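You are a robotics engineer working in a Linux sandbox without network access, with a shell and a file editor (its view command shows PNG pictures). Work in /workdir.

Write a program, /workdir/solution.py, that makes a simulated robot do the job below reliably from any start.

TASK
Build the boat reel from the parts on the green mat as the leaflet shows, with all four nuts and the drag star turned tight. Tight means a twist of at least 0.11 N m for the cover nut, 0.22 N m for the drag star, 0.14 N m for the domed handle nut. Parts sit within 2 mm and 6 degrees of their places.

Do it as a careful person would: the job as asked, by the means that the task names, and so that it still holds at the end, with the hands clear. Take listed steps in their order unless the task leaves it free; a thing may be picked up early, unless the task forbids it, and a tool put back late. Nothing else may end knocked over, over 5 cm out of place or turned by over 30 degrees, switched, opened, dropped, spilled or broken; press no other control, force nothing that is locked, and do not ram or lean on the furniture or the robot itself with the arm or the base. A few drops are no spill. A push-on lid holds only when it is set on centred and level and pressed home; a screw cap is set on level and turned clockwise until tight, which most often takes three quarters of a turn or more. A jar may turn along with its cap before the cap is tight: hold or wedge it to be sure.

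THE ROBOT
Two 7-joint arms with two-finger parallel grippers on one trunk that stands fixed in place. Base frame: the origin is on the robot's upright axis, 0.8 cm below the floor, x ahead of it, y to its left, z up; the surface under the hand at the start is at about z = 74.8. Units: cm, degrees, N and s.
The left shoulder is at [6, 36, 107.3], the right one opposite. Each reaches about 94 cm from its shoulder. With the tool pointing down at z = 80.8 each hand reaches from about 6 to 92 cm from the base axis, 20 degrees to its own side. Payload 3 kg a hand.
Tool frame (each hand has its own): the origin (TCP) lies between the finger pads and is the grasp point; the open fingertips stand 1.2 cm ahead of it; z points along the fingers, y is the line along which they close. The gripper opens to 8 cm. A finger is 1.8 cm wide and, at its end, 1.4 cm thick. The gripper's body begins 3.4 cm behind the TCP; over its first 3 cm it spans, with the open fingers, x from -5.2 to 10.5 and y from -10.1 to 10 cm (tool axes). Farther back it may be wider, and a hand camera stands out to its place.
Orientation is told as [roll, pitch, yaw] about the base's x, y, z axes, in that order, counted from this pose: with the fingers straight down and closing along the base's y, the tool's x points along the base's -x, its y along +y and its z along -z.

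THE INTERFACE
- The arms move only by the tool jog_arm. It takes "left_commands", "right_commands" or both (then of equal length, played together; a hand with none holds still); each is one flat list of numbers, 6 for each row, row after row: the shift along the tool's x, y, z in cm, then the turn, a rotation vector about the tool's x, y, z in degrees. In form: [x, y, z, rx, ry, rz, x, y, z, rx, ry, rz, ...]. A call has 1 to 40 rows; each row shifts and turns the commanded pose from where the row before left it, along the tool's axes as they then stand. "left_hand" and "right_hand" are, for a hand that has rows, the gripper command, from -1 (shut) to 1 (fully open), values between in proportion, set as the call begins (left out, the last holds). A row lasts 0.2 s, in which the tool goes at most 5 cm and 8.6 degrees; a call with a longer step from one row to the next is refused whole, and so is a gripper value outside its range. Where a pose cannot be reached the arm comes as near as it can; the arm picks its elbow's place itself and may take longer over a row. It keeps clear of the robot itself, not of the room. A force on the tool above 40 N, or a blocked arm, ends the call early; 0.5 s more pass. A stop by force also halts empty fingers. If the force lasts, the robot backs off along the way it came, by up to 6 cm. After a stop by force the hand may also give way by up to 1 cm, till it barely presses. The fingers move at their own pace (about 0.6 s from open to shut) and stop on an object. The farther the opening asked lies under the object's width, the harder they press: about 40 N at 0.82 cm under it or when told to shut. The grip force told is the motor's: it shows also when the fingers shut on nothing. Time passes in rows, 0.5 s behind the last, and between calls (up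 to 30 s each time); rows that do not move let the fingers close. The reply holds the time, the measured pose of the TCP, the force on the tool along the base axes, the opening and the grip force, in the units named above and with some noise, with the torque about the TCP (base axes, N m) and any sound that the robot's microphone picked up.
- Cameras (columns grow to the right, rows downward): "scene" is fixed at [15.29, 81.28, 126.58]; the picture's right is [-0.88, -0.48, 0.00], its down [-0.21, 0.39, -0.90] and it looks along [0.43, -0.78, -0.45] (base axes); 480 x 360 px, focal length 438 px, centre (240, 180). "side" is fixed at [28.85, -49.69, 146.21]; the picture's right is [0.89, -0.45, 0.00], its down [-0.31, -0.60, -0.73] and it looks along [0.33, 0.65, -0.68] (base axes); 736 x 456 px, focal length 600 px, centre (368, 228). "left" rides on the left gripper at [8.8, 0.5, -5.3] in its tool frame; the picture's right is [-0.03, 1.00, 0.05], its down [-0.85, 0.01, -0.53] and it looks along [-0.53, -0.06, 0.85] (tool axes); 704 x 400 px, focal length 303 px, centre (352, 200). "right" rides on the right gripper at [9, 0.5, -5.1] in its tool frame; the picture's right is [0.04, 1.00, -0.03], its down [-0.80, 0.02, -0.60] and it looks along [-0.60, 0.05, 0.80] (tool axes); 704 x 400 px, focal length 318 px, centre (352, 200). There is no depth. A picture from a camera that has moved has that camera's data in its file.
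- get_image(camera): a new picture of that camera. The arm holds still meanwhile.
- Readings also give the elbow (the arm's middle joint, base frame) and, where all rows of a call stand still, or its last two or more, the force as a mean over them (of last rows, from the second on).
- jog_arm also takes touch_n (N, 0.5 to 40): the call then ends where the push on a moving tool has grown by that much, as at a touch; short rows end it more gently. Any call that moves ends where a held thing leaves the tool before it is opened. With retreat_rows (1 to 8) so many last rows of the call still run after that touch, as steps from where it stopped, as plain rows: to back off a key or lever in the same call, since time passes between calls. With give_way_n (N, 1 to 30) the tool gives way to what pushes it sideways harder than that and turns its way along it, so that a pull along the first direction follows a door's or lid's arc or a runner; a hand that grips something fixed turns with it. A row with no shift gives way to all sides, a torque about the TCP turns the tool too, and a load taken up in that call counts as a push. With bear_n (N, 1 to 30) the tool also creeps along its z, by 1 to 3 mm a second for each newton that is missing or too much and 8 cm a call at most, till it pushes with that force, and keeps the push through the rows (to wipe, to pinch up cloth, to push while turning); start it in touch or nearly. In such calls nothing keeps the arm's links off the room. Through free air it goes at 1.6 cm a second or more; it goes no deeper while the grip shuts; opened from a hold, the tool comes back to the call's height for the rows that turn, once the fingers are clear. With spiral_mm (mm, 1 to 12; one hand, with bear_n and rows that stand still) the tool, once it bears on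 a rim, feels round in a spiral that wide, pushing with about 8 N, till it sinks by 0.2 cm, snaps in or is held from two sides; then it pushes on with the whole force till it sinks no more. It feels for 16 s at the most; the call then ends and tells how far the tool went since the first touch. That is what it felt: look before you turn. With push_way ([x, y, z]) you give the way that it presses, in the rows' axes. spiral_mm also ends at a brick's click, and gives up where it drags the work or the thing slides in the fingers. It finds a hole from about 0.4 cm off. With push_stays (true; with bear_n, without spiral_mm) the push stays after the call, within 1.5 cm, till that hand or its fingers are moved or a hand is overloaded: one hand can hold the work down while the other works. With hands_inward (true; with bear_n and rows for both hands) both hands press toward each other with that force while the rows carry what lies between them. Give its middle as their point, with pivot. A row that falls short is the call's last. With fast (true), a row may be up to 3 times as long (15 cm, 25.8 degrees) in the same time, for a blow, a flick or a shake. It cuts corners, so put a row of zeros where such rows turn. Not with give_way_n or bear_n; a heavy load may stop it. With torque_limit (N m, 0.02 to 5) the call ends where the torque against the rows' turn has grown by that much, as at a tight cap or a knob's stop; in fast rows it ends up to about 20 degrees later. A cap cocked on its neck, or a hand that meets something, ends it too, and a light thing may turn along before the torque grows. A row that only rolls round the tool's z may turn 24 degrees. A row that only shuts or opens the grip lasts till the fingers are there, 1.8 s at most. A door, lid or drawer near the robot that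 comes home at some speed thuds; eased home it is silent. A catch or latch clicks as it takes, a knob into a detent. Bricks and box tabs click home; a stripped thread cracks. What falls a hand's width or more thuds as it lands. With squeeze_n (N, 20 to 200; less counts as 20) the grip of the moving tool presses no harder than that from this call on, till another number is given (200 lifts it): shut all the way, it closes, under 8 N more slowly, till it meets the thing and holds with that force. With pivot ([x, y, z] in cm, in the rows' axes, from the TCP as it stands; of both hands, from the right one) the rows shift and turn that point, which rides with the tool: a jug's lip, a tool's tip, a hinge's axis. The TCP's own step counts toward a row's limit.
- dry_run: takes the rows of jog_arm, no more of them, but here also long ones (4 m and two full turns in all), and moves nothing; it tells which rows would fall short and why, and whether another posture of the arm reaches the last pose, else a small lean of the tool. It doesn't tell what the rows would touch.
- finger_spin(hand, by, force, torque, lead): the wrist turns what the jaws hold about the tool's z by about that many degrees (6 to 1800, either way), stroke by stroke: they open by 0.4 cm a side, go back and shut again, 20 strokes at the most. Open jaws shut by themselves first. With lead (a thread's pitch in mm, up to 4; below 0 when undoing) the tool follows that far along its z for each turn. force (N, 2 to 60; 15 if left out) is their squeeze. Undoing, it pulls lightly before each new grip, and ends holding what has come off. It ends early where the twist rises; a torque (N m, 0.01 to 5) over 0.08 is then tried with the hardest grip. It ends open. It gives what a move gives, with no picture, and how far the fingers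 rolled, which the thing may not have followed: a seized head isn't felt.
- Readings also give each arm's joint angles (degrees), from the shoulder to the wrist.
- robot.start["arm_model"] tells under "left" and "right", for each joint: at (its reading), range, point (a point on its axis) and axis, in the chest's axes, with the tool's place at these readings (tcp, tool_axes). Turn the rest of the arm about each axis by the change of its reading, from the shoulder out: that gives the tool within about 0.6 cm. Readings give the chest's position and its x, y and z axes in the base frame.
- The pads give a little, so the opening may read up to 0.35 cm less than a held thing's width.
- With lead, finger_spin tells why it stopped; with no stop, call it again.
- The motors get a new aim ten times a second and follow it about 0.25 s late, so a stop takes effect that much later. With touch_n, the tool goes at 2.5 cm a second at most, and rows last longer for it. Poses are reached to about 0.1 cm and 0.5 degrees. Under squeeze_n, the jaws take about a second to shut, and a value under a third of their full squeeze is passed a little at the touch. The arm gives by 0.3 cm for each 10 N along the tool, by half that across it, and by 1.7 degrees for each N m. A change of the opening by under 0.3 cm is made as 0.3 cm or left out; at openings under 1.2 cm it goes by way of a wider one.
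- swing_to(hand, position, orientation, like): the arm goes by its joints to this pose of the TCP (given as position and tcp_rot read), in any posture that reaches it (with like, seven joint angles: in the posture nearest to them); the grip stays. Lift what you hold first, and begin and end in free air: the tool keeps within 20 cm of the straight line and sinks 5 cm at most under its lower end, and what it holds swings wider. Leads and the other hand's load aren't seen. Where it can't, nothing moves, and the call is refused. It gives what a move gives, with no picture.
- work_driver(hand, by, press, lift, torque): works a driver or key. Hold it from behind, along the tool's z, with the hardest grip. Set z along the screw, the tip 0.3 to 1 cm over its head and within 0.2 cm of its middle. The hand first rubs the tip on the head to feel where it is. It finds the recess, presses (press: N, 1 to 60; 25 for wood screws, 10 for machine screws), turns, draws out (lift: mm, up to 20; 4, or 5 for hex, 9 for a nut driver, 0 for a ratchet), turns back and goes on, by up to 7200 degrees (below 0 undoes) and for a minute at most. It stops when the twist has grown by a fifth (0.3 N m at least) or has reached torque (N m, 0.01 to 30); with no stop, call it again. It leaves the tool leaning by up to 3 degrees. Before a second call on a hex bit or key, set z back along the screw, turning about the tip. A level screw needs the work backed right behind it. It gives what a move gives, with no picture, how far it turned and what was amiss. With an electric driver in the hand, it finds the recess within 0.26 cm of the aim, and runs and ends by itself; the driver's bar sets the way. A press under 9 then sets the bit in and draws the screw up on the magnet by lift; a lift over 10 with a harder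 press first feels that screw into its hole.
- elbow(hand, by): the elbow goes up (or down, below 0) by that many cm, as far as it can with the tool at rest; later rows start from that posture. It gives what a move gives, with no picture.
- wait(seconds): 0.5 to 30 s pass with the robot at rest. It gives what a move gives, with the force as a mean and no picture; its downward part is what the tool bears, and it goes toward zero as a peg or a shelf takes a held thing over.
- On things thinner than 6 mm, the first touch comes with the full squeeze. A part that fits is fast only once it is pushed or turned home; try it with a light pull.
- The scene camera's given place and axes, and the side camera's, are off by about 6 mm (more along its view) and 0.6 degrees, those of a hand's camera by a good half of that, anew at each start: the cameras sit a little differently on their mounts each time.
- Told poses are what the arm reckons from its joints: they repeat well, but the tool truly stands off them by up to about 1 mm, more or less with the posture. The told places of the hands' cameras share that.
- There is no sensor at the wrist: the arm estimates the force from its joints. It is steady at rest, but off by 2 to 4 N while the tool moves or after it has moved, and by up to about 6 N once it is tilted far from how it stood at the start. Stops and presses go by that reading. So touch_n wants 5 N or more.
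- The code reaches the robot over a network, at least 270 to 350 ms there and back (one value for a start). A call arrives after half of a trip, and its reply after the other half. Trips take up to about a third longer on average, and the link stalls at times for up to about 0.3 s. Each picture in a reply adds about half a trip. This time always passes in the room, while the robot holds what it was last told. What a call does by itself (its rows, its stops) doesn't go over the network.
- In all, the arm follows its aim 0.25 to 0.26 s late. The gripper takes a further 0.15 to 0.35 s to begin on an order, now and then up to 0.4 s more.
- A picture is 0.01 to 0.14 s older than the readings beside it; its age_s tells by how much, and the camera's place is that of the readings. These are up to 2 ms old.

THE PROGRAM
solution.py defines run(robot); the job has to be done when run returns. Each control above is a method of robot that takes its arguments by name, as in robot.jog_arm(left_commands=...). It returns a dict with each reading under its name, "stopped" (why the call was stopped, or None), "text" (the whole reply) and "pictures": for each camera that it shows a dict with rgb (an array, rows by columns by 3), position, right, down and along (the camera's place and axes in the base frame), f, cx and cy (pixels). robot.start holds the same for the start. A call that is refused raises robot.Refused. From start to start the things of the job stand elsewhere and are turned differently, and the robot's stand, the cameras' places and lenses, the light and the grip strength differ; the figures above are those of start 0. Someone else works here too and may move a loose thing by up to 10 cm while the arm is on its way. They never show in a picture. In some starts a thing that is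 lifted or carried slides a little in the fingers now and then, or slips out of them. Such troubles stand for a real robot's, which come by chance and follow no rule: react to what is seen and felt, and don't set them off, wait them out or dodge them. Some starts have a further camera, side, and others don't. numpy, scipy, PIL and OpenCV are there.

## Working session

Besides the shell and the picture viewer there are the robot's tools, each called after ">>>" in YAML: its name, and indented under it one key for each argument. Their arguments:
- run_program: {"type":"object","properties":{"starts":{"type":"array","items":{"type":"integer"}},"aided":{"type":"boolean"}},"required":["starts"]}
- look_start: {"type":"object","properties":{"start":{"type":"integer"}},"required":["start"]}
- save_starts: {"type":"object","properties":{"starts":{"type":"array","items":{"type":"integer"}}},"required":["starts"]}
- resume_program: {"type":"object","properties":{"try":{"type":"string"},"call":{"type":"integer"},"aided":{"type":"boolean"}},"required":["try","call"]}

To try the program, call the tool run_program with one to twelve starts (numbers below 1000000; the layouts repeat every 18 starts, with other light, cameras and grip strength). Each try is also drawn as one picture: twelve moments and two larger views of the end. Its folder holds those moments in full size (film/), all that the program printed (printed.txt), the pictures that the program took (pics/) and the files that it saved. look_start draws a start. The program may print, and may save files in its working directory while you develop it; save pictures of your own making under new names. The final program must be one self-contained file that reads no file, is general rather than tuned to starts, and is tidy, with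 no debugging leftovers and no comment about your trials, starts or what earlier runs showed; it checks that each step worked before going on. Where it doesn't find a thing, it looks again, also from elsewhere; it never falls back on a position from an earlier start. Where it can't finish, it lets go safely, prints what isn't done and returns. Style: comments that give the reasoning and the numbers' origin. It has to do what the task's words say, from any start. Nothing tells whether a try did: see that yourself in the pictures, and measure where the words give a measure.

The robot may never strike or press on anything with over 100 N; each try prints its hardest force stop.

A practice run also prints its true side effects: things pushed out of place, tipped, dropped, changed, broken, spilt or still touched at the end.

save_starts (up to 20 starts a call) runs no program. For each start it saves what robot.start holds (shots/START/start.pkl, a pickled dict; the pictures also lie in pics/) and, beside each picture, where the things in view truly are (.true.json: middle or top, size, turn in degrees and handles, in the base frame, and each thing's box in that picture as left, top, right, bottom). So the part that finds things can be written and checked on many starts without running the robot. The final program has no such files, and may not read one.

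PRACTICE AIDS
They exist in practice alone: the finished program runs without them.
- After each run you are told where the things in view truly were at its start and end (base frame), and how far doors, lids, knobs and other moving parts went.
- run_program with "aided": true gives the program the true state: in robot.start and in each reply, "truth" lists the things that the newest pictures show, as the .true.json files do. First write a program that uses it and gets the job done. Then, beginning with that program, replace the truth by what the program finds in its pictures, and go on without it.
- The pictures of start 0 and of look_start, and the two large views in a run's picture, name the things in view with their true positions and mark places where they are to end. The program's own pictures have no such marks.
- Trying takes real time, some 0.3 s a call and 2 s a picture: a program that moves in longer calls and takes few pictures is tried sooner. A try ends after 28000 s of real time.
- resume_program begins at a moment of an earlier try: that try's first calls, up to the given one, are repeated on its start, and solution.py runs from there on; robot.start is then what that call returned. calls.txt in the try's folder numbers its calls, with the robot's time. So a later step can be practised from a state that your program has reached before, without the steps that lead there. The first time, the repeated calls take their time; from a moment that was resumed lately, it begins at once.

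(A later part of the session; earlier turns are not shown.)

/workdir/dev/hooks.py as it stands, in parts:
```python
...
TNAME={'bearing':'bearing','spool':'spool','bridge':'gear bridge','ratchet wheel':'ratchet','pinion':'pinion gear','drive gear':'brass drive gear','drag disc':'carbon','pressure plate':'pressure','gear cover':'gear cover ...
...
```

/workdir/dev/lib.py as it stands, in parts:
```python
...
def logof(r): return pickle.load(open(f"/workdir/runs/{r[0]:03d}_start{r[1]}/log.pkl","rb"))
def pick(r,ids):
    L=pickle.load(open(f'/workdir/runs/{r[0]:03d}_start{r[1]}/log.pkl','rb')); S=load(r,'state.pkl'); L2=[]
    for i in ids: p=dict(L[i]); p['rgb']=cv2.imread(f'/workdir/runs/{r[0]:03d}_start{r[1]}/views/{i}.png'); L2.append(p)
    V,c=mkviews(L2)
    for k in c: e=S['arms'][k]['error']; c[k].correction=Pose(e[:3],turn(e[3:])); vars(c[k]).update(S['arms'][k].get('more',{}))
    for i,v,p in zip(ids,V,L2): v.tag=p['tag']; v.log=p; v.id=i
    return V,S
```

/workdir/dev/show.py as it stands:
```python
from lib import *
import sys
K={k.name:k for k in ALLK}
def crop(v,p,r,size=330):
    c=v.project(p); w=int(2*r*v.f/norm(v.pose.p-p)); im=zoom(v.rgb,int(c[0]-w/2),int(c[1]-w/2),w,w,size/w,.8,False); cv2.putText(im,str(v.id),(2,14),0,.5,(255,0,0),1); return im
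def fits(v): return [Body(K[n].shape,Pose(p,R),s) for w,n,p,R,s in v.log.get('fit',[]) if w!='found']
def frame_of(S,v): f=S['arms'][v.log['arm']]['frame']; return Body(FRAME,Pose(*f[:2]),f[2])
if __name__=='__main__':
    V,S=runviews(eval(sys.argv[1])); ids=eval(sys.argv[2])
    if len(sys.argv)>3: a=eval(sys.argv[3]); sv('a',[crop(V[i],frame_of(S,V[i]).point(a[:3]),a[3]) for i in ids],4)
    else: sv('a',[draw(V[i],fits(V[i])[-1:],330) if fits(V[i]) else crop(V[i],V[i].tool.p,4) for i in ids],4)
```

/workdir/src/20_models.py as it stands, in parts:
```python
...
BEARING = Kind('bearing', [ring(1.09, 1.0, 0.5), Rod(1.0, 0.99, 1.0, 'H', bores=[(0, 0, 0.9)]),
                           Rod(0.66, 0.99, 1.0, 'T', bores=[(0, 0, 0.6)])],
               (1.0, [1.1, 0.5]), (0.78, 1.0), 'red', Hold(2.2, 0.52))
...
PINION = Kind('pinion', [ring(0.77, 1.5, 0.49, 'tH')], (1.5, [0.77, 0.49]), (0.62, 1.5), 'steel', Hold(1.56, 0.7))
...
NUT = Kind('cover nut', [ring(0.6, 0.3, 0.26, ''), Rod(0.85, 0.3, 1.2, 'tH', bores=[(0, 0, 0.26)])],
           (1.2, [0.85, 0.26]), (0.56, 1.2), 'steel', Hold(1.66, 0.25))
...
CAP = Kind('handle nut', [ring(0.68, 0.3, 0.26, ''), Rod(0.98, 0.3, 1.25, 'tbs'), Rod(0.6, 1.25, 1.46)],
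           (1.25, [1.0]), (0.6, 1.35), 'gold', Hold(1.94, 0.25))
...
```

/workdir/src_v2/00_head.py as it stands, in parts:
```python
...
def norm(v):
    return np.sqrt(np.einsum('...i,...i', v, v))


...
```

>>> run_program:
  starts: [2,3,4,10,14,16,18,23,25,47,55,71]
  aided: true

```text
start 2: the program ran to its end; ended at 507 s after 195 calls; force stops 0; side effects: none; picture: runs/028_start2/film.png
truly, at the start (base frame, cm): red sealed bearing middle [44.6, -9.0, 74.2], turned -155.0 degrees; boat reel spool middle [70.8, -9.1, 77.5], turned -90.0 degrees; gear bridge middle [42.8, 28.5, 77.3], turned -26.0 degrees; pinion gear middle [52.8, 24.6, 74.5], turned 57.0 degrees; dark ratchet wheel middle [72.2, -18.1, 75.9], turned 87.0 degrees; brass drive gear middle [52.2, 15.1, 74.2], turned -148.0 degrees; carbon drag disc middle [64.3, -18.0, 75.8], turned 101.0 degrees; pressure plate middle [51.0, 14.7, 75.1], turned 112.0 degrees; gear cover middle [66.2, 25.4, 75.6], turned 173.0 degrees; white spacer sleeve middle [75.0, -26.8, 74.6], turned -176.0 degrees; twin grip handle middle [50.4, 6.8, 75.2], turned -158.0 degrees; cover nut middle [41.7, 16.8, 74.3], turned 2.0 degrees; cover nut middle [48.8, 1.4, 74.3], turned -70.0 degrees; cover nut middle [76.5, 7.1, 74.3], turned 97.0 degrees; drag star middle [50.7, -11.1, 74.2], turned 65.0 degrees; domed handle nut middle [49.0, -18.3, 74.4], turned -74.0 degrees
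truly, at the end (base frame, cm): 
FAILED  no plan
FAILED  no plan
no drop handle no plan
== ratchet wheel h5 t10 [54.8 -4.1  0.2] t0 -> ok [ 56.2 -14.7   0.1] t0 calls 66 94
== bearing h6 t50 [43.6 -8.6  0.4] t0 -> ok [43.6 -8.6  0.5] t0 calls 110 119
== spacer sleeve h6 t40 [48.5 -4.6  0.8] t90 -> ok [46.3 11.   0.8] t180 calls 134 168
== cover nut h1 t45 [47.5 -4.2  3. ] t46 -> ok [47.5 -4.2  2.9] t46 calls 185 195

start 3: the program ran to its end; ended at 576 s after 200 calls; force stops 0; side effects: the hand isn't clear of boat spool; picture: runs/028_start3/film.png
truly, at the start (base frame, cm): red sealed bearing middle [58.9, 17.6, 73.6], turned 10.0 degrees; boat reel spool middle [54.8, 5.2, 76.6], turned 123.0 degrees; gear bridge middle [46.4, 19.9, 76.7], turned 51.0 degrees; pinion gear middle [59.4, 12.5, 73.8], turned -115.0 degrees; dark ratchet wheel middle [67.7, -29.0, 75.2], turned -88.0 degrees; brass drive gear middle [41.4, -19.1, 73.6], turned -164.0 degrees; carbon drag disc middle [60.0, -29.3, 75.1], turned -88.0 degrees; pressure plate middle [67.7, 7.3, 73.5], turned -116.0 degrees; gear cover middle [68.6, 17.0, 74.9], turned -106.0 degrees; white spacer sleeve middle [52.4, -9.6, 73.9], turned -73.0 degrees; twin grip handle middle [45.4, -6.3, 74.5], turned -113.0 degrees; cover nut middle [47.5, -16.5, 73.7], turned -67.0 degrees; cover nut middle [51.5, -24.8, 73.7], turned -65.0 degrees; cover nut middle [51.5, -3.1, 73.7], turned 62.0 degrees; drag star middle [70.4, -10.2, 73.6], turned -68.0 degrees; domed handle nut middle [46.7, -26.4, 73.8], turned 10.0 degrees
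truly, at the end (base frame, cm): 
== drag disc h5 t0 [44.9  5.4  0.1] t0 -> ok [54.9 13.4  0. ] t0 calls 67 95
FAILED drag disc no plan
FAILED drag disc no plan
no drop spool no plan
== handle nut h3 t40 [47.2  9.6  0.6] t0 -> ok [47.2  9.6  0.6] t0 calls 110 118
== pinion h1 t51 [44.2  0.5  0.6] t180 -> ok [44.2  0.5  0.7] t180 calls 133 143
FAILED cover nut it cannot be set on its foot
FAILED cover nut it lies the other way up
FAILED cover nut it cannot be set on its foot
FAILED cover nut it lies the other way up
== cover nut h3 t52 [ 49.  -11.9   4.6] t52 -> GAVE UP [ 49.  -11.9   4.6] t52 calls 159 200

start 4: the program ran to its end; ended at 537 s after 191 calls; force stops 0; side effects: none; picture: runs/028_start4/film.png
truly, at the start (base frame, cm): red sealed bearing middle [75.6, 18.2, 73.6], turned -35.0 degrees; boat reel spool middle [74.3, 7.8, 76.8], turned -77.0 degrees; gear bridge middle [39.7, 40.1, 76.6], turned 67.0 degrees; pinion gear middle [53.2, 6.9, 73.9], turned -139.0 degrees; dark ratchet wheel middle [77.5, -0.3, 75.2], turned -79.0 degrees; brass drive gear middle [44.8, 25.2, 73.6], turned -78.0 degrees; carbon drag disc middle [70.3, -2.0, 75.1], turned 113.0 degrees; pressure plate middle [44.2, 17.1, 73.6], turned -40.0 degrees; gear cover middle [56.1, 40.5, 74.9], turned 93.0 degrees; white spacer sleeve middle [52.2, 24.9, 73.9], turned 104.0 degrees; twin grip handle middle [47.1, 3.4, 74.6], turned 2.0 degrees; cover nut middle [60.9, 7.4, 73.7], turned 147.0 degrees; cover nut middle [73.5, 24.9, 73.7], turned -91.0 degrees; cover nut middle [59.3, 29.0, 73.7], turned -78.0 degrees; drag star middle [52.2, 14.3, 73.6], turned -93.0 degrees; domed handle nut middle [55.5, -4.7, 73.8], turned 80.0 degrees
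truly, at the end (base frame, cm): red sealed bearing middle [46.5, -2.9, 73.6], turned -33.0 degrees; boat reel spool middle [46.4, 9.8, 76.6], turned -159.0 degrees; gear bridge middle [39.7, 40.1, 76.6], turned 67.0 degrees; pinion gear middle [52.7, 5.0, 73.9], turned 122.0 degrees; dark ratchet wheel middle [77.5, -0.3, 75.2], turned -79.0 degrees; brass drive gear middle [44.8, 25.2, 73.6], turned -78.0 degrees; carbon drag disc middle [70.3, -2.0, 75.1], turned 113.0 degrees; pressure plate middle [44.2, 17.1, 73.6], turned -40.0 degrees; gear cover middle [56.1, 40.5, 74.9], turned 93.0 degrees; white spacer sleeve middle [52.2, 24.9, 73.9], turned 104.0 degrees; twin grip handle middle [47.1, 3.4, 74.6], turned 2.0 degrees; cover nut middle [60.9, 7.4, 73.7], turned 147.0 degrees; cover nut middle [73.5, 24.9, 73.7], turned -91.0 degrees; cover nut middle [60.4, -2.5, 73.7], turned 48.0 degrees; drag star middle [52.2, 14.3, 73.6], turned -93.0 degrees; domed handle nut middle [55.5, -4.7, 73.8], turned 80.0 degrees
== spool h12 t7 [61.5 -0.2  3.3] t17 -> ok [46.4  9.8  3.4] t0 calls 68 96
FAILED spool no plan
FAILED spool no plan
no drop handle no plan
FAILED cover nut it slipped out of the fingers
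== cover nut h1 t31 [60.4 -2.5  0.5] t0 -> ok [60.4 -2.5  0.6] t0 calls 131 140
== bearing h3 t58 [46.5 -2.9  0.4] t0 -> ok [46.5 -2.9  0.5] t0 calls 158 167
== pinion h6 t53 [52.7  5.   0.8] t180 -> ok [52.7  5.   0.7] t180 calls 182 191

start 10: the program ran to its end; ended at 976 s after 342 calls; force stops 0; side effects: none; picture: runs/028_start10/film.png
truly, at the start (base frame, cm): red sealed bearing middle [62.7, 22.9, 73.8], turned -54.0 degrees; boat reel spool middle [68.1, -8.9, 77.1], turned -91.0 degrees; gear bridge middle [47.5, 37.3, 76.9], turned 102.0 degrees; pinion gear middle [42.2, 24.0, 74.0], turned -126.0 degrees; dark ratchet wheel middle [69.4, -18.0, 75.5], turned -91.0 degrees; brass drive gear middle [62.4, -0.1, 73.8], turned -101.0 degrees; carbon drag disc middle [61.5, -17.8, 75.4], turned -91.0 degrees; pressure plate middle [41.4, -16.4, 73.7], turned 83.0 degrees; gear cover middle [65.5, 37.1, 75.2], turned 55.0 degrees; white spacer sleeve middle [72.3, 11.1, 74.1], turned 136.0 degrees; twin grip handle middle [55.3, 19.7, 74.8], turned 81.0 degrees; cover nut middle [40.2, -1.1, 73.9], turned -94.0 degrees; cover nut middle [46.5, -9.5, 73.9], turned 142.0 degrees; cover nut middle [52.5, 6.3, 73.9], turned 2.0 degrees; drag star middle [49.2, -1.5, 73.8], turned 75.0 degrees; domed handle nut middle [77.0, -10.4, 74.0], turned -99.0 degrees
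truly, at the end (base frame, cm): red sealed bearing middle [62.7, 22.9, 73.8], turned -54.0 degrees; boat reel spool middle [68.1, -8.9, 77.1], turned -91.0 degrees; gear bridge middle [49.5, 27.1, 76.9], turned 13.0 degrees; pinion gear middle [42.2, 24.0, 74.0], turned -126.0 degrees; dark ratchet wheel middle [69.4, -18.0, 75.5], turned -91.0 degrees; brass drive gear middle [62.4, -0.1, 73.8], turned -101.0 degrees; carbon drag disc middle [61.5, -17.8, 75.4], turned -91.0 degrees; pressure plate middle [41.4, -16.4, 73.7], turned 83.0 degrees; gear cover middle [65.5, 37.1, 75.2], turned 55.0 degrees; white spacer sleeve middle [15.9, 6.2, 5.3], turned 131.0 degrees; twin grip handle middle [55.3, 19.7, 74.8], turned 81.0 degrees; cover nut middle [51.0, -14.3, 74.1], turned -21.0 degrees; cover nut middle [46.5, -9.5, 73.9], turned 142.0 degrees; cover nut middle [52.5, 6.3, 73.9], turned 2.0 degrees; drag star middle [49.2, -1.5, 73.8], turned 75.0 degrees; domed handle nut middle [40.6, 16.5, 74.0], turned -26.0 degrees
== bridge h5 t1 [46.   8.3  3.5] t0 -> ok [49.5 27.1  3.5] t0 calls 67 91
FAILED bridge no plan
FAILED bridge no plan
no drop handle no plan
FAILED handle nut the fingers did not close on it
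FAILED handle nut it slipped out of the fingers
== handle nut h3 t54 [ 52.2 -17.4   0.7] t180 -> ok [40.6 16.5  0.6] t0 calls 107 152
FAILED cover nut it is not where it was seen before
FAILED cover nut the right hand found no way
FAILED cover nut the right hand found no way
FAILED cover nut the right hand found no way
== cover nut h3 t46 [45.5  7.9  0.7] t40 -> GAVE UP [ 51.  -14.3   0.8] t90 calls 168 291
FAILED spacer sleeve it slipped out of the fingers
== spacer sleeve h3 t35 [42.6  9.6  0.6] t90 -> ok [ 15.9   6.2 -68.1] t90 calls 307 342

start 14: the program ran to its end; ended at 777 s after 274 calls; force stops 0; side effects: boat press was dropped, not set down; picture: runs/028_start14/film.png
truly, at the start (base frame, cm): red sealed bearing middle [67.5, 11.4, 75.0], turned 107.0 degrees; boat reel spool middle [67.6, -4.6, 78.2], turned -60.0 degrees; gear bridge middle [39.9, 31.7, 78.1], turned 146.0 degrees; pinion gear middle [72.3, 12.1, 75.3], turned 21.0 degrees; dark ratchet wheel middle [73.1, -11.7, 76.6], turned -60.0 degrees; brass drive gear middle [52.8, 15.6, 75.0], turned 145.0 degrees; carbon drag disc middle [66.4, -15.5, 76.6], turned -60.0 degrees; pressure plate middle [74.9, 6.8, 75.0], turned -61.0 degrees; gear cover middle [62.2, 25.3, 76.4], turned 89.0 degrees; white spacer sleeve middle [62.6, 14.8, 75.3], turned -53.0 degrees; twin grip handle middle [47.1, 5.1, 76.0], turned 41.0 degrees; cover nut middle [44.6, -22.1, 75.1], turned -73.0 degrees; cover nut middle [45.0, -3.8, 75.1], turned 12.0 degrees; cover nut middle [50.8, -1.1, 75.1], turned -23.0 degrees; drag star middle [48.5, -10.6, 75.0], turned -136.0 degrees; domed handle nut middle [40.6, -12.7, 75.2], turned -127.0 degrees
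truly, at the end (base frame, cm): 
== pressure plate h5 t23 [42.5 12.5  0.4] t0 -> ok [42.5 12.5  0.4] t0 calls 67 75
== ratchet wheel h12 t12 [43.  21.7  0.2] t0 -> ok [50.5 24.7  0.2] t0 calls 94 123
== spacer sleeve h6 t33 [ 51.  -23.5   0.7] t180 -> ok [ 51.  -23.5   0.8] t180 calls 140 150
FAILED handle nut it cannot be set on its foot
== handle nut h6 t41 [ 51.8 -22.    0.9] t90 -> ok [ 51.8 -22.    1. ] t90 calls 166 230
== bearing h3 t40 [41.9 21.1  4.5] t41 -> ok [41.9 21.1  4.4] t41 calls 264 274

start 16: the program ran to its end; ended at 1002 s after 339 calls; force stops 0; side effects: none; picture: runs/028_start16/film.png
truly, at the start (base frame, cm): red sealed bearing middle [52.3, -5.1, 75.3], turned 72.0 degrees; boat reel spool middle [61.1, -15.6, 78.5], turned -98.0 degrees; gear bridge middle [52.5, 25.8, 78.3], turned 89.0 degrees; pinion gear middle [45.8, 6.3, 75.6], turned -21.0 degrees; dark ratchet wheel middle [61.1, -24.4, 76.9], turned -77.0 degrees; brass drive gear middle [54.5, 12.7, 75.3], turned -20.0 degrees; carbon drag disc middle [53.7, -23.3, 76.8], turned -90.0 degrees; pressure plate middle [77.3, 0.6, 75.3], turned -13.0 degrees; gear cover middle [76.0, 25.9, 76.6], turned -21.0 degrees; white spacer sleeve middle [44.0, -23.1, 75.6], turned -2.0 degrees; twin grip handle middle [44.4, -10.7, 76.3], turned -136.0 degrees; cover nut middle [58.0, -5.7, 75.4], turned 17.0 degrees; cover nut middle [68.4, 20.5, 75.4], turned -165.0 degrees; cover nut middle [41.6, -17.7, 75.4], turned -38.0 degrees; drag star middle [51.2, 5.3, 75.3], turned 93.0 degrees; domed handle nut middle [51.0, -1.7, 75.5], turned 58.0 degrees
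truly, at the end (base frame, cm): red sealed bearing middle [52.3, -5.1, 75.3], turned 72.0 degrees; boat reel spool middle [62.5, 16.2, 78.3], turned 106.0 degrees; gear bridge middle [52.5, 25.8, 78.3], turned 89.0 degrees; pinion gear middle [47.6, -5.7, 75.6], turned -112.0 degrees; dark ratchet wheel middle [48.5, 11.8, 75.0], turned 177.0 degrees; brass drive gear middle [54.5, 12.7, 75.3], turned -20.0 degrees; carbon drag disc middle [53.7, -23.3, 76.8], turned -90.0 degrees; pressure plate middle [77.3, 0.6, 75.3], turned -13.0 degrees; gear cover middle [76.0, 25.9, 76.6], turned -21.0 degrees; white spacer sleeve middle [46.4, -16.0, 75.6], turned 102.0 degrees; twin grip handle middle [44.4, -10.7, 76.3], turned -136.0 degrees; cover nut middle [58.0, -5.7, 75.4], turned 17.0 degrees; cover nut middle [68.4, 20.5, 75.4], turned -165.0 degrees; cover nut middle [10.1, -15.1, 5.4], turned -2.0 degrees; drag star middle [51.2, 5.3, 75.3], turned 93.0 degrees; domed handle nut middle [51.3, -1.8, 75.5], turned 60.0 degrees
== spool h5 t17 [53.7 17.2  3. ] t142 -> ok [62.5 16.2  3.3] t180 calls 65 90
== ratchet wheel h12 t17 [ 46.1 -16.3   0.2] t0 -> ok [48.5 11.8  0.2] t0 calls 107 135
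FAILED pinion it cannot be set on its foot
FAILED pinion it cannot be set on its foot
FAILED pinion it cannot be set on its foot
FAILED pinion it cannot be set on its foot
== pinion h6 t53 [47.6 -5.7  0.8] t90 -> GAVE UP [47.6 -5.7  0.8] t90 calls 150 229
== spacer sleeve h6 t52 [ 46.4 -16.    0.6] t180 -> ok [ 46.4 -16.    0.8] t180 calls 245 280
FAILED cover nut it cannot be set on its foot
== cover nut h6 t56 [ 10.1 -15.1 -69.6] t90 -> ok [ 10.1 -15.1 -69.4] t90 calls 298 339

start 18: the program ran to its end; ended at 517 s after 188 calls; force stops 0; side effects: the hand isn't clear of boat tip; boat press was dropped, not set down; picture: runs/028_start18/film.png
truly, at the start (base frame, cm): red sealed bearing middle [80.1, 13.3, 75.3], turned 154.0 degrees; boat reel spool middle [66.8, 32.7, 78.5], turned -80.0 degrees; gear bridge middle [41.9, 32.4, 78.5], turned 74.0 degrees; pinion gear middle [47.6, 15.3, 75.6], turned 95.0 degrees; dark ratchet wheel middle [77.2, -10.2, 77.0], turned -80.0 degrees; brass drive gear middle [46.5, 20.3, 75.3], turned 69.0 degrees; carbon drag disc middle [69.3, -11.6, 76.9], turned -80.0 degrees; pressure plate middle [58.5, -4.1, 75.3], turned -13.0 degrees; gear cover middle [63.9, 43.8, 76.7], turned -6.0 degrees; white spacer sleeve middle [76.7, 19.1, 75.7], turned -49.0 degrees; twin grip handle middle [57.0, 28.3, 76.3], turned 164.0 degrees; cover nut middle [46.9, -5.4, 75.4], turned -128.0 degrees; cover nut middle [55.2, 2.7, 75.4], turned 72.0 degrees; cover nut middle [53.8, 20.4, 75.4], turned 71.0 degrees; drag star middle [46.3, 8.8, 75.3], turned 173.0 degrees; domed handle nut middle [52.2, -14.0, 75.6], turned -11.0 degrees
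truly, at the end (base frame, cm): red sealed bearing middle [57.3, -18.1, 76.0], turned 170.0 degrees; boat reel spool middle [66.8, 32.7, 78.5], turned -80.0 degrees; gear bridge middle [41.9, 32.4, 78.5], turned 74.0 degrees; pinion gear middle [47.6, 15.3, 75.6], turned 95.0 degrees; dark ratchet wheel middle [77.2, -10.2, 77.0], turned -80.0 degrees; brass drive gear middle [46.5, 20.3, 75.3], turned 69.0 degrees; carbon drag disc middle [69.3, -11.6, 76.9], turned -80.0 degrees; pressure plate middle [48.3, 0.8, 75.3], turned -113.0 degrees; gear cover middle [63.9, 43.8, 76.7], turned -6.0 degrees; white spacer sleeve middle [52.0, 9.1, 75.7], turned 109.0 degrees; twin grip handle middle [57.0, 28.3, 76.3], turned 164.0 degrees; cover nut middle [46.9, -5.4, 75.4], turned -128.0 degrees; cover nut middle [55.2, 2.7, 75.4], turned 72.0 degrees; cover nut middle [53.8, 20.4, 75.4], turned 71.0 degrees; drag star middle [55.8, -2.8, 75.3], turned 98.0 degrees; domed handle nut middle [54.7, -10.9, 75.6], turned -167.0 degrees
== pressure plate h12 t15 [48.3  0.8  0.4] t0 -> ok [48.3  0.8  0.4] t0 calls 65 75
== drag star h5 t13 [55.8 -2.8  0.4] t180 -> ok [55.8 -2.8  0.4] t180 calls 90 99
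== spacer sleeve h6 t43 [52.   9.1  0.8] t180 -> ok [52.   9.1  0.8] t180 calls 115 123
== handle nut h6 t57 [44.4  8.3  0.7] t0 -> ok [44.4  8.3  0.7] t0 calls 138 146
== bearing h3 t49 [ 57.3 -18.1   1.1] t90 -> ok [ 57.3 -18.1   1.1] t90 calls 161 188

start 23: the program ran to its end; ended at 974 s after 334 calls; force stops 0; side effects: none; picture: runs/028_start23/film.png
truly, at the start (base frame, cm): red sealed bearing middle [38.5, 11.7, 75.3], turned 36.0 degrees; boat reel spool middle [70.2, -6.1, 78.5], turned -88.0 degrees; gear bridge middle [37.1, 31.5, 78.4], turned -46.0 degrees; pinion gear middle [44.3, -19.3, 75.5], turned -47.0 degrees; dark ratchet wheel middle [71.9, -14.8, 76.9], turned -109.0 degrees; brass drive gear middle [37.9, -9.0, 75.3], turned 18.0 degrees; carbon drag disc middle [64.2, -15.0, 76.8], turned 101.0 degrees; pressure plate middle [48.3, -15.0, 75.2], turned 110.0 degrees; gear cover middle [55.2, 27.7, 76.6], turned -52.0 degrees; white spacer sleeve middle [46.7, 30.0, 75.6], turned -92.0 degrees; twin grip handle middle [51.0, 1.3, 76.2], turned -50.0 degrees; cover nut middle [35.8, 3.9, 75.4], turned 105.0 degrees; cover nut middle [76.0, -21.0, 75.4], turned 50.0 degrees; cover nut middle [65.8, 16.1, 75.4], turned 92.0 degrees; drag star middle [39.9, 2.7, 75.3], turned -161.0 degrees; domed handle nut middle [46.2, -6.0, 75.5], turned -40.0 degrees
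truly, at the end (base frame, cm): red sealed bearing middle [42.6, 11.7, 75.3], turned -57.0 degrees; boat reel spool middle [70.2, -6.1, 78.5], turned -88.0 degrees; gear bridge middle [37.1, 31.5, 78.4], turned -46.0 degrees; pinion gear middle [44.3, -19.3, 75.5], turned -47.0 degrees; dark ratchet wheel middle [71.9, -14.8, 76.9], turned -109.0 degrees; brass drive gear middle [37.9, -9.0, 75.3], turned 18.0 degrees; carbon drag disc middle [64.2, -15.0, 76.8], turned 101.0 degrees; pressure plate middle [52.0, -14.0, 75.2], turned 80.0 degrees; gear cover middle [55.2, 27.7, 76.6], turned -52.0 degrees; white spacer sleeve middle [19.5, 8.3, 5.3], turned -169.0 degrees; twin grip handle middle [42.5, -11.0, 75.7], turned -115.0 degrees; cover nut middle [35.8, 3.9, 75.4], turned 105.0 degrees; cover nut middle [76.0, -21.0, 75.4], turned 50.0 degrees; cover nut middle [65.8, 16.1, 75.4], turned 92.0 degrees; drag star middle [39.9, 2.7, 75.3], turned -161.0 degrees; domed handle nut middle [40.7, -18.5, 75.8], turned 150.0 degrees
FAILED  no plan
FAILED  no plan
no drop handle no plan
== pressure plate h12 t12 [ 52.  -14.    0.4] t0 -> ok [ 52.  -14.    0.3] t0 calls 66 75
FAILED spacer sleeve it slipped out of the fingers
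FAILED spacer sleeve it was not found
no drop spacer sleeve it was not found
FAILED bearing it slipped out of the fingers
== bearing h6 t32 [ 36.8 -24.7   0.5] t0 -> ok [42.6 11.7  0.5] t0 calls 217 243
FAILED handle nut it cannot be set on its foot
FAILED handle nut it lies the other way up
== handle nut h6 t54 [ 40.7 -18.5   1. ] t90 -> ok [ 40.7 -18.5   0.9] t90 calls 258 334

start 25: the program ran to its end; ended at 803 s after 287 calls; force stops 0; side effects: none; picture: runs/028_start25/film.png
truly, at the start (base frame, cm): red sealed bearing middle [54.7, 1.4, 73.6], turned -90.0 degrees; boat reel spool middle [67.7, -14.0, 76.8], turned -68.0 degrees; gear bridge middle [50.9, 24.0, 76.7], turned -26.0 degrees; pinion gear middle [47.2, 13.2, 73.9], turned -175.0 degrees; dark ratchet wheel middle [72.3, -21.8, 75.3], turned -55.0 degrees; brass drive gear middle [51.4, 9.8, 73.6], turned 165.0 degrees; carbon drag disc middle [65.0, -24.5, 75.2], turned 103.0 degrees; pressure plate middle [74.8, 10.7, 73.6], turned -147.0 degrees; gear cover middle [70.8, 30.6, 75.0], turned -141.0 degrees; white spacer sleeve middle [75.8, 14.9, 74.0], turned -165.0 degrees; twin grip handle middle [45.9, -21.3, 74.6], turned 102.0 degrees; cover nut middle [46.8, -1.9, 73.7], turned -47.0 degrees; cover nut middle [43.5, -6.0, 73.7], turned 112.0 degrees; cover nut middle [63.2, 16.9, 73.7], turned -119.0 degrees; drag star middle [56.6, 14.0, 73.6], turned -117.0 degrees; domed handle nut middle [78.9, -0.3, 73.9], turned 8.0 degrees
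truly, at the end (base frame, cm): 
FAILED ratchet wheel it is not where it was seen before
== ratchet wheel h12 t3 [ 50.2 -10.8  13.7] t3 -> ok [52.3 -8.8  0.1] t180 calls 66 155
== spool h5 t21 [ 67.7 -14.1   3.6] t0 -> ok [ 67.7 -14.1   3.6] t0 calls 170 194
== bearing h3 t55 [54.7  1.4  0.4] t0 -> ok [54.7  1.4  0.4] t0 calls 210 220
== cover nut h6 t44 [43.5 -6.   0.5] t0 -> ok [43.5 -6.   0.5] t0 calls 235 244
== handle nut h6 t57 [78.9 -0.3  0.7] t0 -> ok [78.9 -0.3  0.7] t0 calls 277 287

start 47: the program ran to its end; ended at 1145 s after 364 calls; force stops 0; side effects: none; picture: runs/028_start47/film.png
truly, at the start (base frame, cm): red sealed bearing middle [74.9, 31.1, 75.1], turned 148.0 degrees; boat reel spool middle [76.0, 14.0, 78.3], turned -72.0 degrees; gear bridge middle [46.6, 42.8, 78.1], turned 42.0 degrees; pinion gear middle [62.4, 12.7, 75.4], turned 78.0 degrees; dark ratchet wheel middle [79.9, 6.3, 76.7], turned -72.0 degrees; brass drive gear middle [65.9, 38.5, 75.1], turned 63.0 degrees; carbon drag disc middle [72.8, 3.9, 76.6], turned -72.0 degrees; pressure plate middle [54.4, 2.7, 75.1], turned -178.0 degrees; gear cover middle [66.7, 54.8, 76.4], turned -111.0 degrees; white spacer sleeve middle [46.0, 19.7, 75.5], turned -161.0 degrees; twin grip handle middle [52.1, 21.8, 76.1], turned -99.0 degrees; cover nut middle [58.3, 40.8, 75.2], turned 48.0 degrees; cover nut middle [54.8, -4.9, 75.2], turned -139.0 degrees; cover nut middle [47.2, 14.0, 75.2], turned -112.0 degrees; drag star middle [63.6, 3.3, 75.1], turned -173.0 degrees; domed handle nut middle [52.8, 30.2, 75.4], turned -136.0 degrees
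truly, at the end (base frame, cm): red sealed bearing middle [74.9, 31.1, 75.1], turned 148.0 degrees; boat reel spool middle [60.0, 47.4, 78.1], turned 173.0 degrees; gear bridge middle [46.6, 42.8, 78.1], turned 42.0 degrees; pinion gear middle [58.6, 6.4, 75.4], turned 89.0 degrees; dark ratchet wheel middle [80.0, 6.2, 76.7], turned -73.0 degrees; brass drive gear middle [65.9, 38.5, 75.1], turned 63.0 degrees; carbon drag disc middle [72.9, 4.1, 76.6], turned -73.0 degrees; pressure plate middle [54.4, 2.7, 75.1], turned -178.0 degrees; gear cover middle [66.7, 54.8, 76.4], turned -111.0 degrees; white spacer sleeve middle [55.0, 8.3, 75.5], turned 171.0 degrees; twin grip handle middle [52.1, 21.8, 76.1], turned -99.0 degrees; cover nut middle [58.3, 40.8, 75.2], turned 48.0 degrees; cover nut middle [63.8, 1.3, 75.5], turned -30.0 degrees; cover nut middle [8.9, 17.0, 5.2], turned 51.0 degrees; drag star middle [63.3, 13.8, 75.1], turned 0.0 degrees; domed handle nut middle [52.8, 30.2, 75.4], turned -136.0 degrees
== spool h5 t13 [50.7 12.5  3.4] t0 -> ok [60.  47.4  3.4] t0 calls 68 94
FAILED drag star the hand met something on the way down to it
FAILED drag star the hand met something on the way down to it
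FAILED drag star the hand met something on the way down to it
FAILED drag star the hand met something on the way down to it
== drag star h12 t11 [63.5 14.1  1.2] t34 -> GAVE UP [63.5 14.1  1.2] t34 calls 110 141
== pinion h1 t38 [58.6  6.4  0.7] t0 -> ok [58.6  6.4  0.7] t0 calls 158 166
FAILED cover nut it is not where it was seen before
FAILED cover nut it cannot be set on its foot
FAILED cover nut it cannot be set on its foot
FAILED cover nut it cannot be set on its foot
FAILED cover nut it cannot be set on its foot
== cover nut h3 t42 [58.3 40.8  0.5] t0 -> GAVE UP [58.3 40.8  0.5] t0 calls 213 337
== spacer sleeve h3 t41 [55.   8.3  0.8] t180 -> ok [55.   8.3  0.8] t180 calls 354 364

start 55: the program ran to its end; ended at 889 s after 313 calls; force stops 0; side effects: boat press was dropped, not set down; picture: runs/028_start55/film.png
truly, at the start (base frame, cm): red sealed bearing middle [78.5, 19.0, 75.3], turned 116.0 degrees; boat reel spool middle [80.5, -5.7, 78.5], turned -59.0 degrees; gear bridge middle [50.0, 27.4, 78.4], turned -68.0 degrees; pinion gear middle [52.4, 8.1, 75.5], turned -88.0 degrees; dark ratchet wheel middle [86.2, -12.6, 76.9], turned -59.0 degrees; brass drive gear middle [46.7, 7.1, 75.3], turned -118.0 degrees; carbon drag disc middle [79.6, -16.5, 76.8], turned -59.0 degrees; pressure plate middle [64.9, -21.0, 75.3], turned 151.0 degrees; gear cover middle [67.3, 37.6, 76.6], turned 83.0 degrees; white spacer sleeve middle [80.3, 10.6, 75.6], turned -106.0 degrees; twin grip handle middle [67.4, 21.9, 76.3], turned 52.0 degrees; cover nut middle [65.1, -13.1, 75.4], turned 112.0 degrees; cover nut middle [59.2, -1.5, 75.4], turned 28.0 degrees; cover nut middle [66.7, -5.0, 75.4], turned 174.0 degrees;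 drag star middle [55.0, 3.0, 75.3], turned -78.0 degrees; domed handle nut middle [72.8, 1.3, 75.5], turned -76.0 degrees
truly, at the end (base frame, cm): 
FAILED pressure plate it is not where it was seen before
FAILED pressure plate it is not where it was seen before
FAILED pressure plate it is not where it was seen before
FAILED pressure plate the hand met something on the way down to it
== pressure plate h12 t14 [54.9 -6.9  0.4] t180 -> GAVE UP [55.  -8.   0.6] t161 calls 67 134
== ratchet wheel h12 t24 [ 86.2 -12.6   2. ] t0 -> ok [ 86.2 -12.6   2. ] t0 calls 153 181
== cover nut h6 t55 [59.2 -1.5  0.5] t0 -> ok [59.2 -1.5  0.5] t0 calls 196 205
== spacer sleeve h3 t35 [80.3 10.6  0.7] t0 -> ok [80.3 10.6  0.7] t0 calls 239 271
== handle nut h6 t55 [72.8  1.3  0.6] t0 -> ok [72.8  1.3  0.6] t0 calls 303 313

start 71: the program ran to its end; ended at 941 s after 305 calls; force stops 0; side effects: none; picture: runs/028_start71/film.png
truly, at the start (base frame, cm): red sealed bearing middle [50.8, -21.3, 74.0], turned 75.0 degrees; boat reel spool middle [51.7, -4.0, 77.0], turned 41.0 degrees; gear bridge middle [52.3, 18.2, 77.1], turned -68.0 degrees; pinion gear middle [67.9, -12.6, 74.2], turned 70.0 degrees; dark ratchet wheel middle [77.8, -28.4, 75.6], turned -84.0 degrees; brass drive gear middle [55.9, 6.5, 74.0], turned -121.0 degrees; carbon drag disc middle [70.2, -29.0, 75.6], turned 87.0 degrees; pressure plate middle [67.8, 10.3, 74.0], turned -140.0 degrees; gear cover middle [69.4, 18.6, 75.4], turned 57.0 degrees; white spacer sleeve middle [79.5, -12.8, 74.3], turned -90.0 degrees; twin grip handle middle [52.3, -29.0, 75.0], turned -163.0 degrees; cover nut middle [50.8, -13.4, 74.1], turned 174.0 degrees; cover nut middle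 [45.3, 2.9, 74.1], turned 19.0 degrees; cover nut middle [76.7, 12.2, 74.1], turned 118.0 degrees; drag star middle [58.8, -14.0, 74.0], turned -83.0 degrees; domed handle nut middle [60.2, -20.4, 74.2], turned 35.0 degrees
truly, at the end (base frame, cm): red sealed bearing middle [50.8, -21.3, 74.0], turned 75.0 degrees; boat reel spool middle [51.7, -4.0, 77.0], turned 41.0 degrees; gear bridge middle [52.3, 18.2, 77.1], turned -68.0 degrees; pinion gear middle [47.9, 5.3, 74.3], turned -129.0 degrees; dark ratchet wheel middle [50.5, 9.2, 73.7], turned -26.0 degrees; brass drive gear middle [55.9, 6.5, 74.0], turned -121.0 degrees; carbon drag disc middle [70.2, -28.9, 75.6], turned 87.0 degrees; pressure plate middle [67.8, 10.3, 74.0], turned -140.0 degrees; gear cover middle [69.4, 18.6, 75.4], turned 57.0 degrees; white spacer sleeve middle [63.2, 5.6, 74.3], turned -1.0 degrees; twin grip handle middle [52.3, -29.0, 75.0], turned -163.0 degrees; cover nut middle [50.8, -13.4, 74.1], turned 174.0 degrees; cover nut middle [45.3, 2.9, 74.1], turned 19.0 degrees; cover nut middle [76.7, 12.2, 74.1], turned 118.0 degrees; drag star middle [58.8, -14.0, 74.0], turned -83.0 degrees; domed handle nut middle [60.4, 11.2, 74.2], turned -79.0 degrees
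== ratchet wheel h5 t10 [60.6 11.1  0.2] t0 -> ok [50.5  9.2  0.1] t0 calls 66 93
FAILED ratchet wheel no plan
FAILED ratchet wheel no plan
no drop bridge no plan
FAILED pinion it cannot be set on its foot
FAILED pinion it cannot be set on its foot
FAILED pinion it cannot be set on its foot
FAILED pinion it cannot be set on its foot
== pinion h3 t38 [47.9  5.3  0.8] t90 -> GAVE UP [47.9  5.3  0.7] t90 calls 109 238
== handle nut h3 t53 [66.5  6.1  0.7] t0 -> ok [60.4 11.2  0.7] t0 calls 254 281
== spacer sleeve h6 t31 [63.2  5.6  0.8] t0 -> ok [63.2  5.6  0.7] t0 calls 296 305
```

```bash
cd /workdir; f(){ sed -n "/DROPPED $2/,/DROPPED [^${2:0:1}]/p" runs/028_start$1/dbg.txt | grep "DROPPED\|gripped\|left the tool\|found\|MOVE\|CHECK\|FAILED\|sighted" | sed 's/  */ /g;s/F \[.*T \[[^]]*\]//' | cut -c1-130 | head -$3; }; f 16 pinion 7; f 10 "handle nut" 60; f 2 spacer 12
```

```text
DROPPED pinion [47.6 -5.7 0.8] t90
CHECKPOINT 4 151 569s cpu 82s 296MB
 found 50 pinion 0.64 [46.97 -5.46 75.9 ] t91 err [ 0.04 -0.01 0.55] t90
FAILED it cannot be set on its foot
CHECKPOINT 4 159 585s cpu 85s 296MB
 found 64 drive gear 0.91 [54.52 12.77 74.93] t0 err [0.02 0.06 0.02] t0
 found 64 bearing 0.90 [52.36 -5.07 74.9 ] t0 err [0.06 0.03 0.1 ] t0
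DROPPED handle nut [ 52.2 -17.4 0.7] t180
CHECKPOINT 15 108 647s cpu 117s 295MB
 found 38 handle nut 0.86 [ 52.22 -17.43 73.24] t4 err [ 0. 0.02 -0.11] t180
MOVE handle nut ('right', 'cost 13.6 tilt 38 rake 2.3 yaw -30 stroke 0')
 sighted 39 handle nut 0.85 [ 52.23 -17.4 73.24] t0 err [ 0.03 0. -0.06] t180
 sighted 40 handle nut 0.81 [ 52.15 -17.43 73.49] t0 err [-0.05 -0.03 0.19] t180
 sighted 41 handle nut 0.74 [ 52.15 -17.43 73.41] t0 err [-0.05 -0.03 0.11] t180
FAILED the fingers did not close on it
CHECKPOINT 15 124 773s cpu 139s 295MB
 found 44 handle nut 0.82 [ 49.57 -18.42 73.27] t6 err [ 0.05 0.05 -0.09] t180
MOVE handle nut ('right', 'cost 11.7 tilt 38 rake 0.0 yaw 337 stroke 0')
 sighted 45 handle nut 0.82 [ 49.55 -18.36 73.27] t0 err [ 0.05 0.04 -0.03] t180
 sighted 46 handle nut 0.78 [ 49.53 -18.44 73.55] t0 err [ 0.03 -0.04 0.25] t180
 sighted 47 handle nut 0.68 [ 49.53 -18.45 73.57] t0 err [ 0.03 -0.05 0.27] t180
 gripped 48 handle nut 0.47 w -0.14 load [0.25 0.02 0.25] err [0.45 0.03 0.01] t180
 [141] r [47.84, 14.57, 101.82] [0.2, 37.4, -25.0]  w 0.0 34.1 heard: thud | stopped in row 22 (right hand): the held thing left t
FAILED it slipped out of the fingers
CHECKPOINT 15 144 942s cpu 169s 295MB
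 found 51 handle nut 0.84 [40.54 16.47 73.28] t5 err [-0. -0.02 -0.07] t0
MOVE cover nut ('left', 'cost 3.4 tilt 0 rake 0.0 yaw -170 stroke 0')
 sighted 52 cover nut 0.89 [40.14 -1.02 73.32] t0 err [-0.06 0.08 0.02] t0
 sighted 53 cover nut 0.86 [40.15 -1.05 73.34] t0 err [-0.05 0.05 0.04] t0
 sighted 54 cover nut 0.79 [40.13 -1.05 73.31] t0 err [-0.07 0.05 0.01] t0
 gripped 55 cover nut 0.79 w -0.17 load [-0.07 0. 0.03] err [-0.11 -0.01 -0.01] t0
DROPPED cover nut [45.5 7.9 0.7] t40
DROPPED spacer sleeve [48.5 -4.6 0.8] t90
CHECKPOINT 12 135 570s cpu 88s 297MB
 found 45 spacer sleeve 0.69 [49.34 -4.67 74.36] t88 err [ 0.02 -0.06 0.03] t90
MOVE spacer sleeve ('right', 'cost 13.5 tilt -14 rake 0.0 yaw -72 stroke 0')
 sighted 46 spacer sleeve 0.81 [49.45 -4.62 74.36] t92 err [ 0.12 -0.02 -0.02] t90
 sighted 47 spacer sleeve 0.74 [49.35 -4.62 74.45] t88 err [ 0.02 -0.01 0.12] t90
 sighted 48 spacer sleeve 0.41 [49.34 -4.63 74.46] t88 err [ 0.02 -0.02 0.13] t90
 gripped 49 spacer sleeve 0.67 w -0.12 load [0.02 0. 0.02] err [-0.04 0.04 -0.12] t90
 found 53 spacer sleeve 0.86 [46.28 11.02 73.71] t0 err [-0.02 0.02 0.01] t180
MOVE cover nut ('right', 'cost 3.8 tilt 0 rake 0.0 yaw 172 stroke 0')
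 sighted 54 cover nut 0.88 [41.68 16.81 73.74] t0 err [-0.02 0.01 0.04] t0
 sighted 55 cover nut 0.80 [41.7 16.85 73.81] t0 err [-0. 0.05 0.11] t0
```

```bash
cd /workdir/dev; cat > x.py <<'EOF'
from show import *
ims=[]
def add(r,ids,kind,near=None):
    V,S=pick(r,ids)
    for v in V:
        T=[t for t in v.log['truth'] if TNAME[kind.name] in t['name']]; t=max(T,key=lambda t:t['tilt']*(t['centre'][2]>50)) if near is None else min(T,key=lambda t:norm(np.array(t['centre'][:2])-near))
        im=crop(v,np.array(t['centre']),2.2,230); cv2.putText(im,f"{r[1]} t{t['tilt']:.0f}",(2,226),0,.5,(255,0,0),1); ims.append(im)
def lastlook(r,word,k=0):
    L=logof(r); i=[i for i,p in enumerate(L) if any(w=='found' and n==word for w,n,*_ in p.get('fit',[]))][1+k]; return [i-2,i-1,i]
add((28,10),[36,37,38,39,40,41],CAP); add((27,60),[174,175,176,177,178,179],CAP)
add((28,14),lastlook((28,14),'handle nut'),CAP); add((28,23),lastlook((28,23),'handle nut',-2),CAP)
add((28,18),lastlook((28,18),'bearing'),BEARING); add((28,16),lastlook((28,16),'pinion'),PINION)
add((26,40),[109,110,111,112,113,114],NUT)
sv('a',ims,6)
EOF
python3 x.py; cd ..; grep -h "cand handle nut\|cand bearing" runs/028_start{10,14,23,18}/dbg.txt | cut -c1-200
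```

```text
  cand handle nut 0.86 [ 52.2 -17.4] t3 lo-0.1; 0.86 [ 52.2 -17.4] t4 lo-0.1; 0.76 [ 52.2 -17.3] t40 lo-0.0; 0.76 [ 52.2 -17.3] t40 lo-0.1; 0.75 [ 52.2 -17.4] t175 lo0.0;
  cand handle nut 0.79 [ 52.2 -17.4] t1 lo0.1; 0.73 [ 52.2 -17.4] t175 lo0.1;
  cand handle nut 0.82 [ 49.6 -18.4] t5 lo-0.1; 0.81 [ 49.6 -18.4] t7 lo-0.1; 0.81 [ 49.6 -18.4] t7 lo-0.1; 0.81 [ 49.6 -18.4] t7 lo-0.1; 0.72 [ 49.6 -18.3] t174 lo-0.0;
  cand handle nut 0.82 [ 49.5 -18.4] t1 lo0.2; 0.68 [ 49.5 -18.4] t176 lo0.3;
  cand handle nut 0.84 [40.6 16.5] t4 lo-0.1; 0.84 [40.6 16.5] t4 lo-0.1; 0.73 [40.6 16.5] t4 lo0.7; 0.72 [62.7 22.9] t47 lo-0.5; 0.71 [40.6 16.5] t169 lo0.0;
  cand handle nut 0.55 [ 51.8 -22.1] t90 lo0.1; 0.55 [ 51.8 -22.1] t90 lo0.1; 0.55 [ 51.8 -22.1] t90 lo0.1; 0.55 [ 51.8 -22.1] t90 lo0.1; 0.55 [ 52.  -21.9] t7 lo0.3;
  cand handle nut 0.66 [50.5  7.7] t150 lo0.9; 0.65 [50.6  8.1] t40 lo1.4; 0.64 [67.6 11.5] t170 lo-0.2; 0.64 [67.6 11.5] t16 lo0.0; 0.62 [50.4  7.6] t94 lo0.8;
  cand handle nut 0.61 [50.9 -1.2] t48 lo-0.2; 0.57 [ 66.9 -14.9] t92 lo0.5; 0.51 [50.9 -1. ] t167 lo-0.4; 0.50 [ 73.5 -11.7] t54 lo0.6; 0.49 [ 51.9 -21.9] t42 lo0.1;
  cand handle nut 0.60 [67.5 11.4] t31 lo-0.2; 0.59 [ 51.9 -22.1] t13 lo0.0; 0.57 [67.5 11.4] t27 lo-0.2; 0.56 [ 51.8 -22. ] t44 lo0.0; 0.56 [ 51.8 -22. ] t44 lo0.0;
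  cand bearing 0.93 [38.2 24.4] t0 lo-0.1; 0.93 [38.2 24.4] t0 lo-0.1; 0.93 [38.2 24.4] t0 lo-0.1; 0.59 [51.   5.9] t12 lo-0.7; 0.35 [38.4 24.2] t87 lo0.9;
  cand bearing 0.34 [ 51.6 -13.9] t4 lo0.4; 0.33 [ 44.5 -19. ] t28 lo-0.2; 0.30 [ 51.7 -13.8] t20 lo0.2; 0.25 [ 42.4 -19. ] t89 lo-0.6; 0.25 [ 50.9 -14.1] t96 lo0.3;
  cand bearing 0.73 [ 35.9 -21.4] t1 lo-0.0; 0.73 [ 35.9 -21.4] t1 lo-0.0; 0.73 [ 35.9 -21.4] t0 lo-0.0; 0.55 [51.8 -0.1] t92 lo0.6; 0.39 [ 44.4 -19.1] t24 lo-0.2;
  cand bearing 0.76 [ 36.9 -24.5] t1 lo0.0; 0.76 [ 36.9 -24.5] t1 lo0.0; 0.76 [ 36.9 -24.5] t0 lo0.0; 0.52 [48.2  6.2] t104 lo-1.6; 0.35 [ 44.5 -19.1] t27 lo-0.2;
  cand handle nut 0.69 [49.8 -3.4] t24 lo-0.2; 0.67 [ 55.2 -10.4] t29 lo1.3; 0.63 [42.6 11.6] t161 lo-0.3; 0.62 [42.6 11.5] t162 lo-0.2; 0.61 [43.1 10. ] t1 lo1.9;
  cand handle nut 0.62 [49.6 -3.7] t176 lo1.4; 0.54 [49.6 -3.8] t9 lo1.2;
  cand handle nut 0.76 [42.8 11.3] t42 lo0.6; 0.70 [42.6 11.7] t33 lo0.0; 0.65 [42.8 11.1] t179 lo0.3; 0.63 [ 40.8 -18.4] t85 lo-0.1; 0.63 [ 40.8 -18.4] t85 lo-0.1;
  cand handle nut 0.54 [ 51.4 -13.8] t45 lo-0.2; 0.54 [ 51.4 -13.8] t45 lo-0.2; 0.50 [ 40.8 -18.5] t19 lo-0.5; 0.49 [ 40.8 -18.3] t42 lo0.1; 0.49 [ 40.8 -18.5] t21 lo-0.4;
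  cand handle nut 0.71 [42.6 11.6] t40 lo-0.3; 0.70 [42.6 11.8] t177 lo-0.2; 0.65 [ 40.7 -18.4] t88 lo-0.0; 0.61 [42.6 11.8] t0 lo-0.1; 0.58 [42.7 11.7] t4 lo-0.2;
  cand bearing 0.84 [42.6 11.7] t0 lo-0.1; 0.84 [42.6 11.7] t0 lo-0.1; 0.48 [ 40.8 -18.4] t94 lo-0.3; 0.40 [ 51.9 -14.1] t34 lo0.0; 0.34 [69.4 36.7] t80 lo0.2;
  cand handle nut 0.47 [43.2 12.3] t2 lo0.0; 0.45 [43.1 12.3] t176 lo0.1;
  cand handle nut 0.84 [44.5  8.2] t4 lo-0.1; 0.84 [44.5  8.2] t4 lo-0.1; 0.73 [44.5  8.3] t39 lo0.1; 0.73 [44.5  8.3] t39 lo0.0; 0.71 [44.5  8.3] t2 lo0.7;
  cand bearing 0.69 [43.8  9.8] t1 lo-1.6; 0.47 [ 57.4 -17.9] t95 lo0.4; 0.30 [ 57.4 -17.8] t27 lo0.6; 0.28 [48.9 -0.1] t78 lo0.1; 0.25 [48.6 -0.3] t6 lo1.7;
  cand handle nut 0.73 [44.3  8.3] t2 lo-0.0; 0.48 [44.4  8.3] t176 lo0.1;
```

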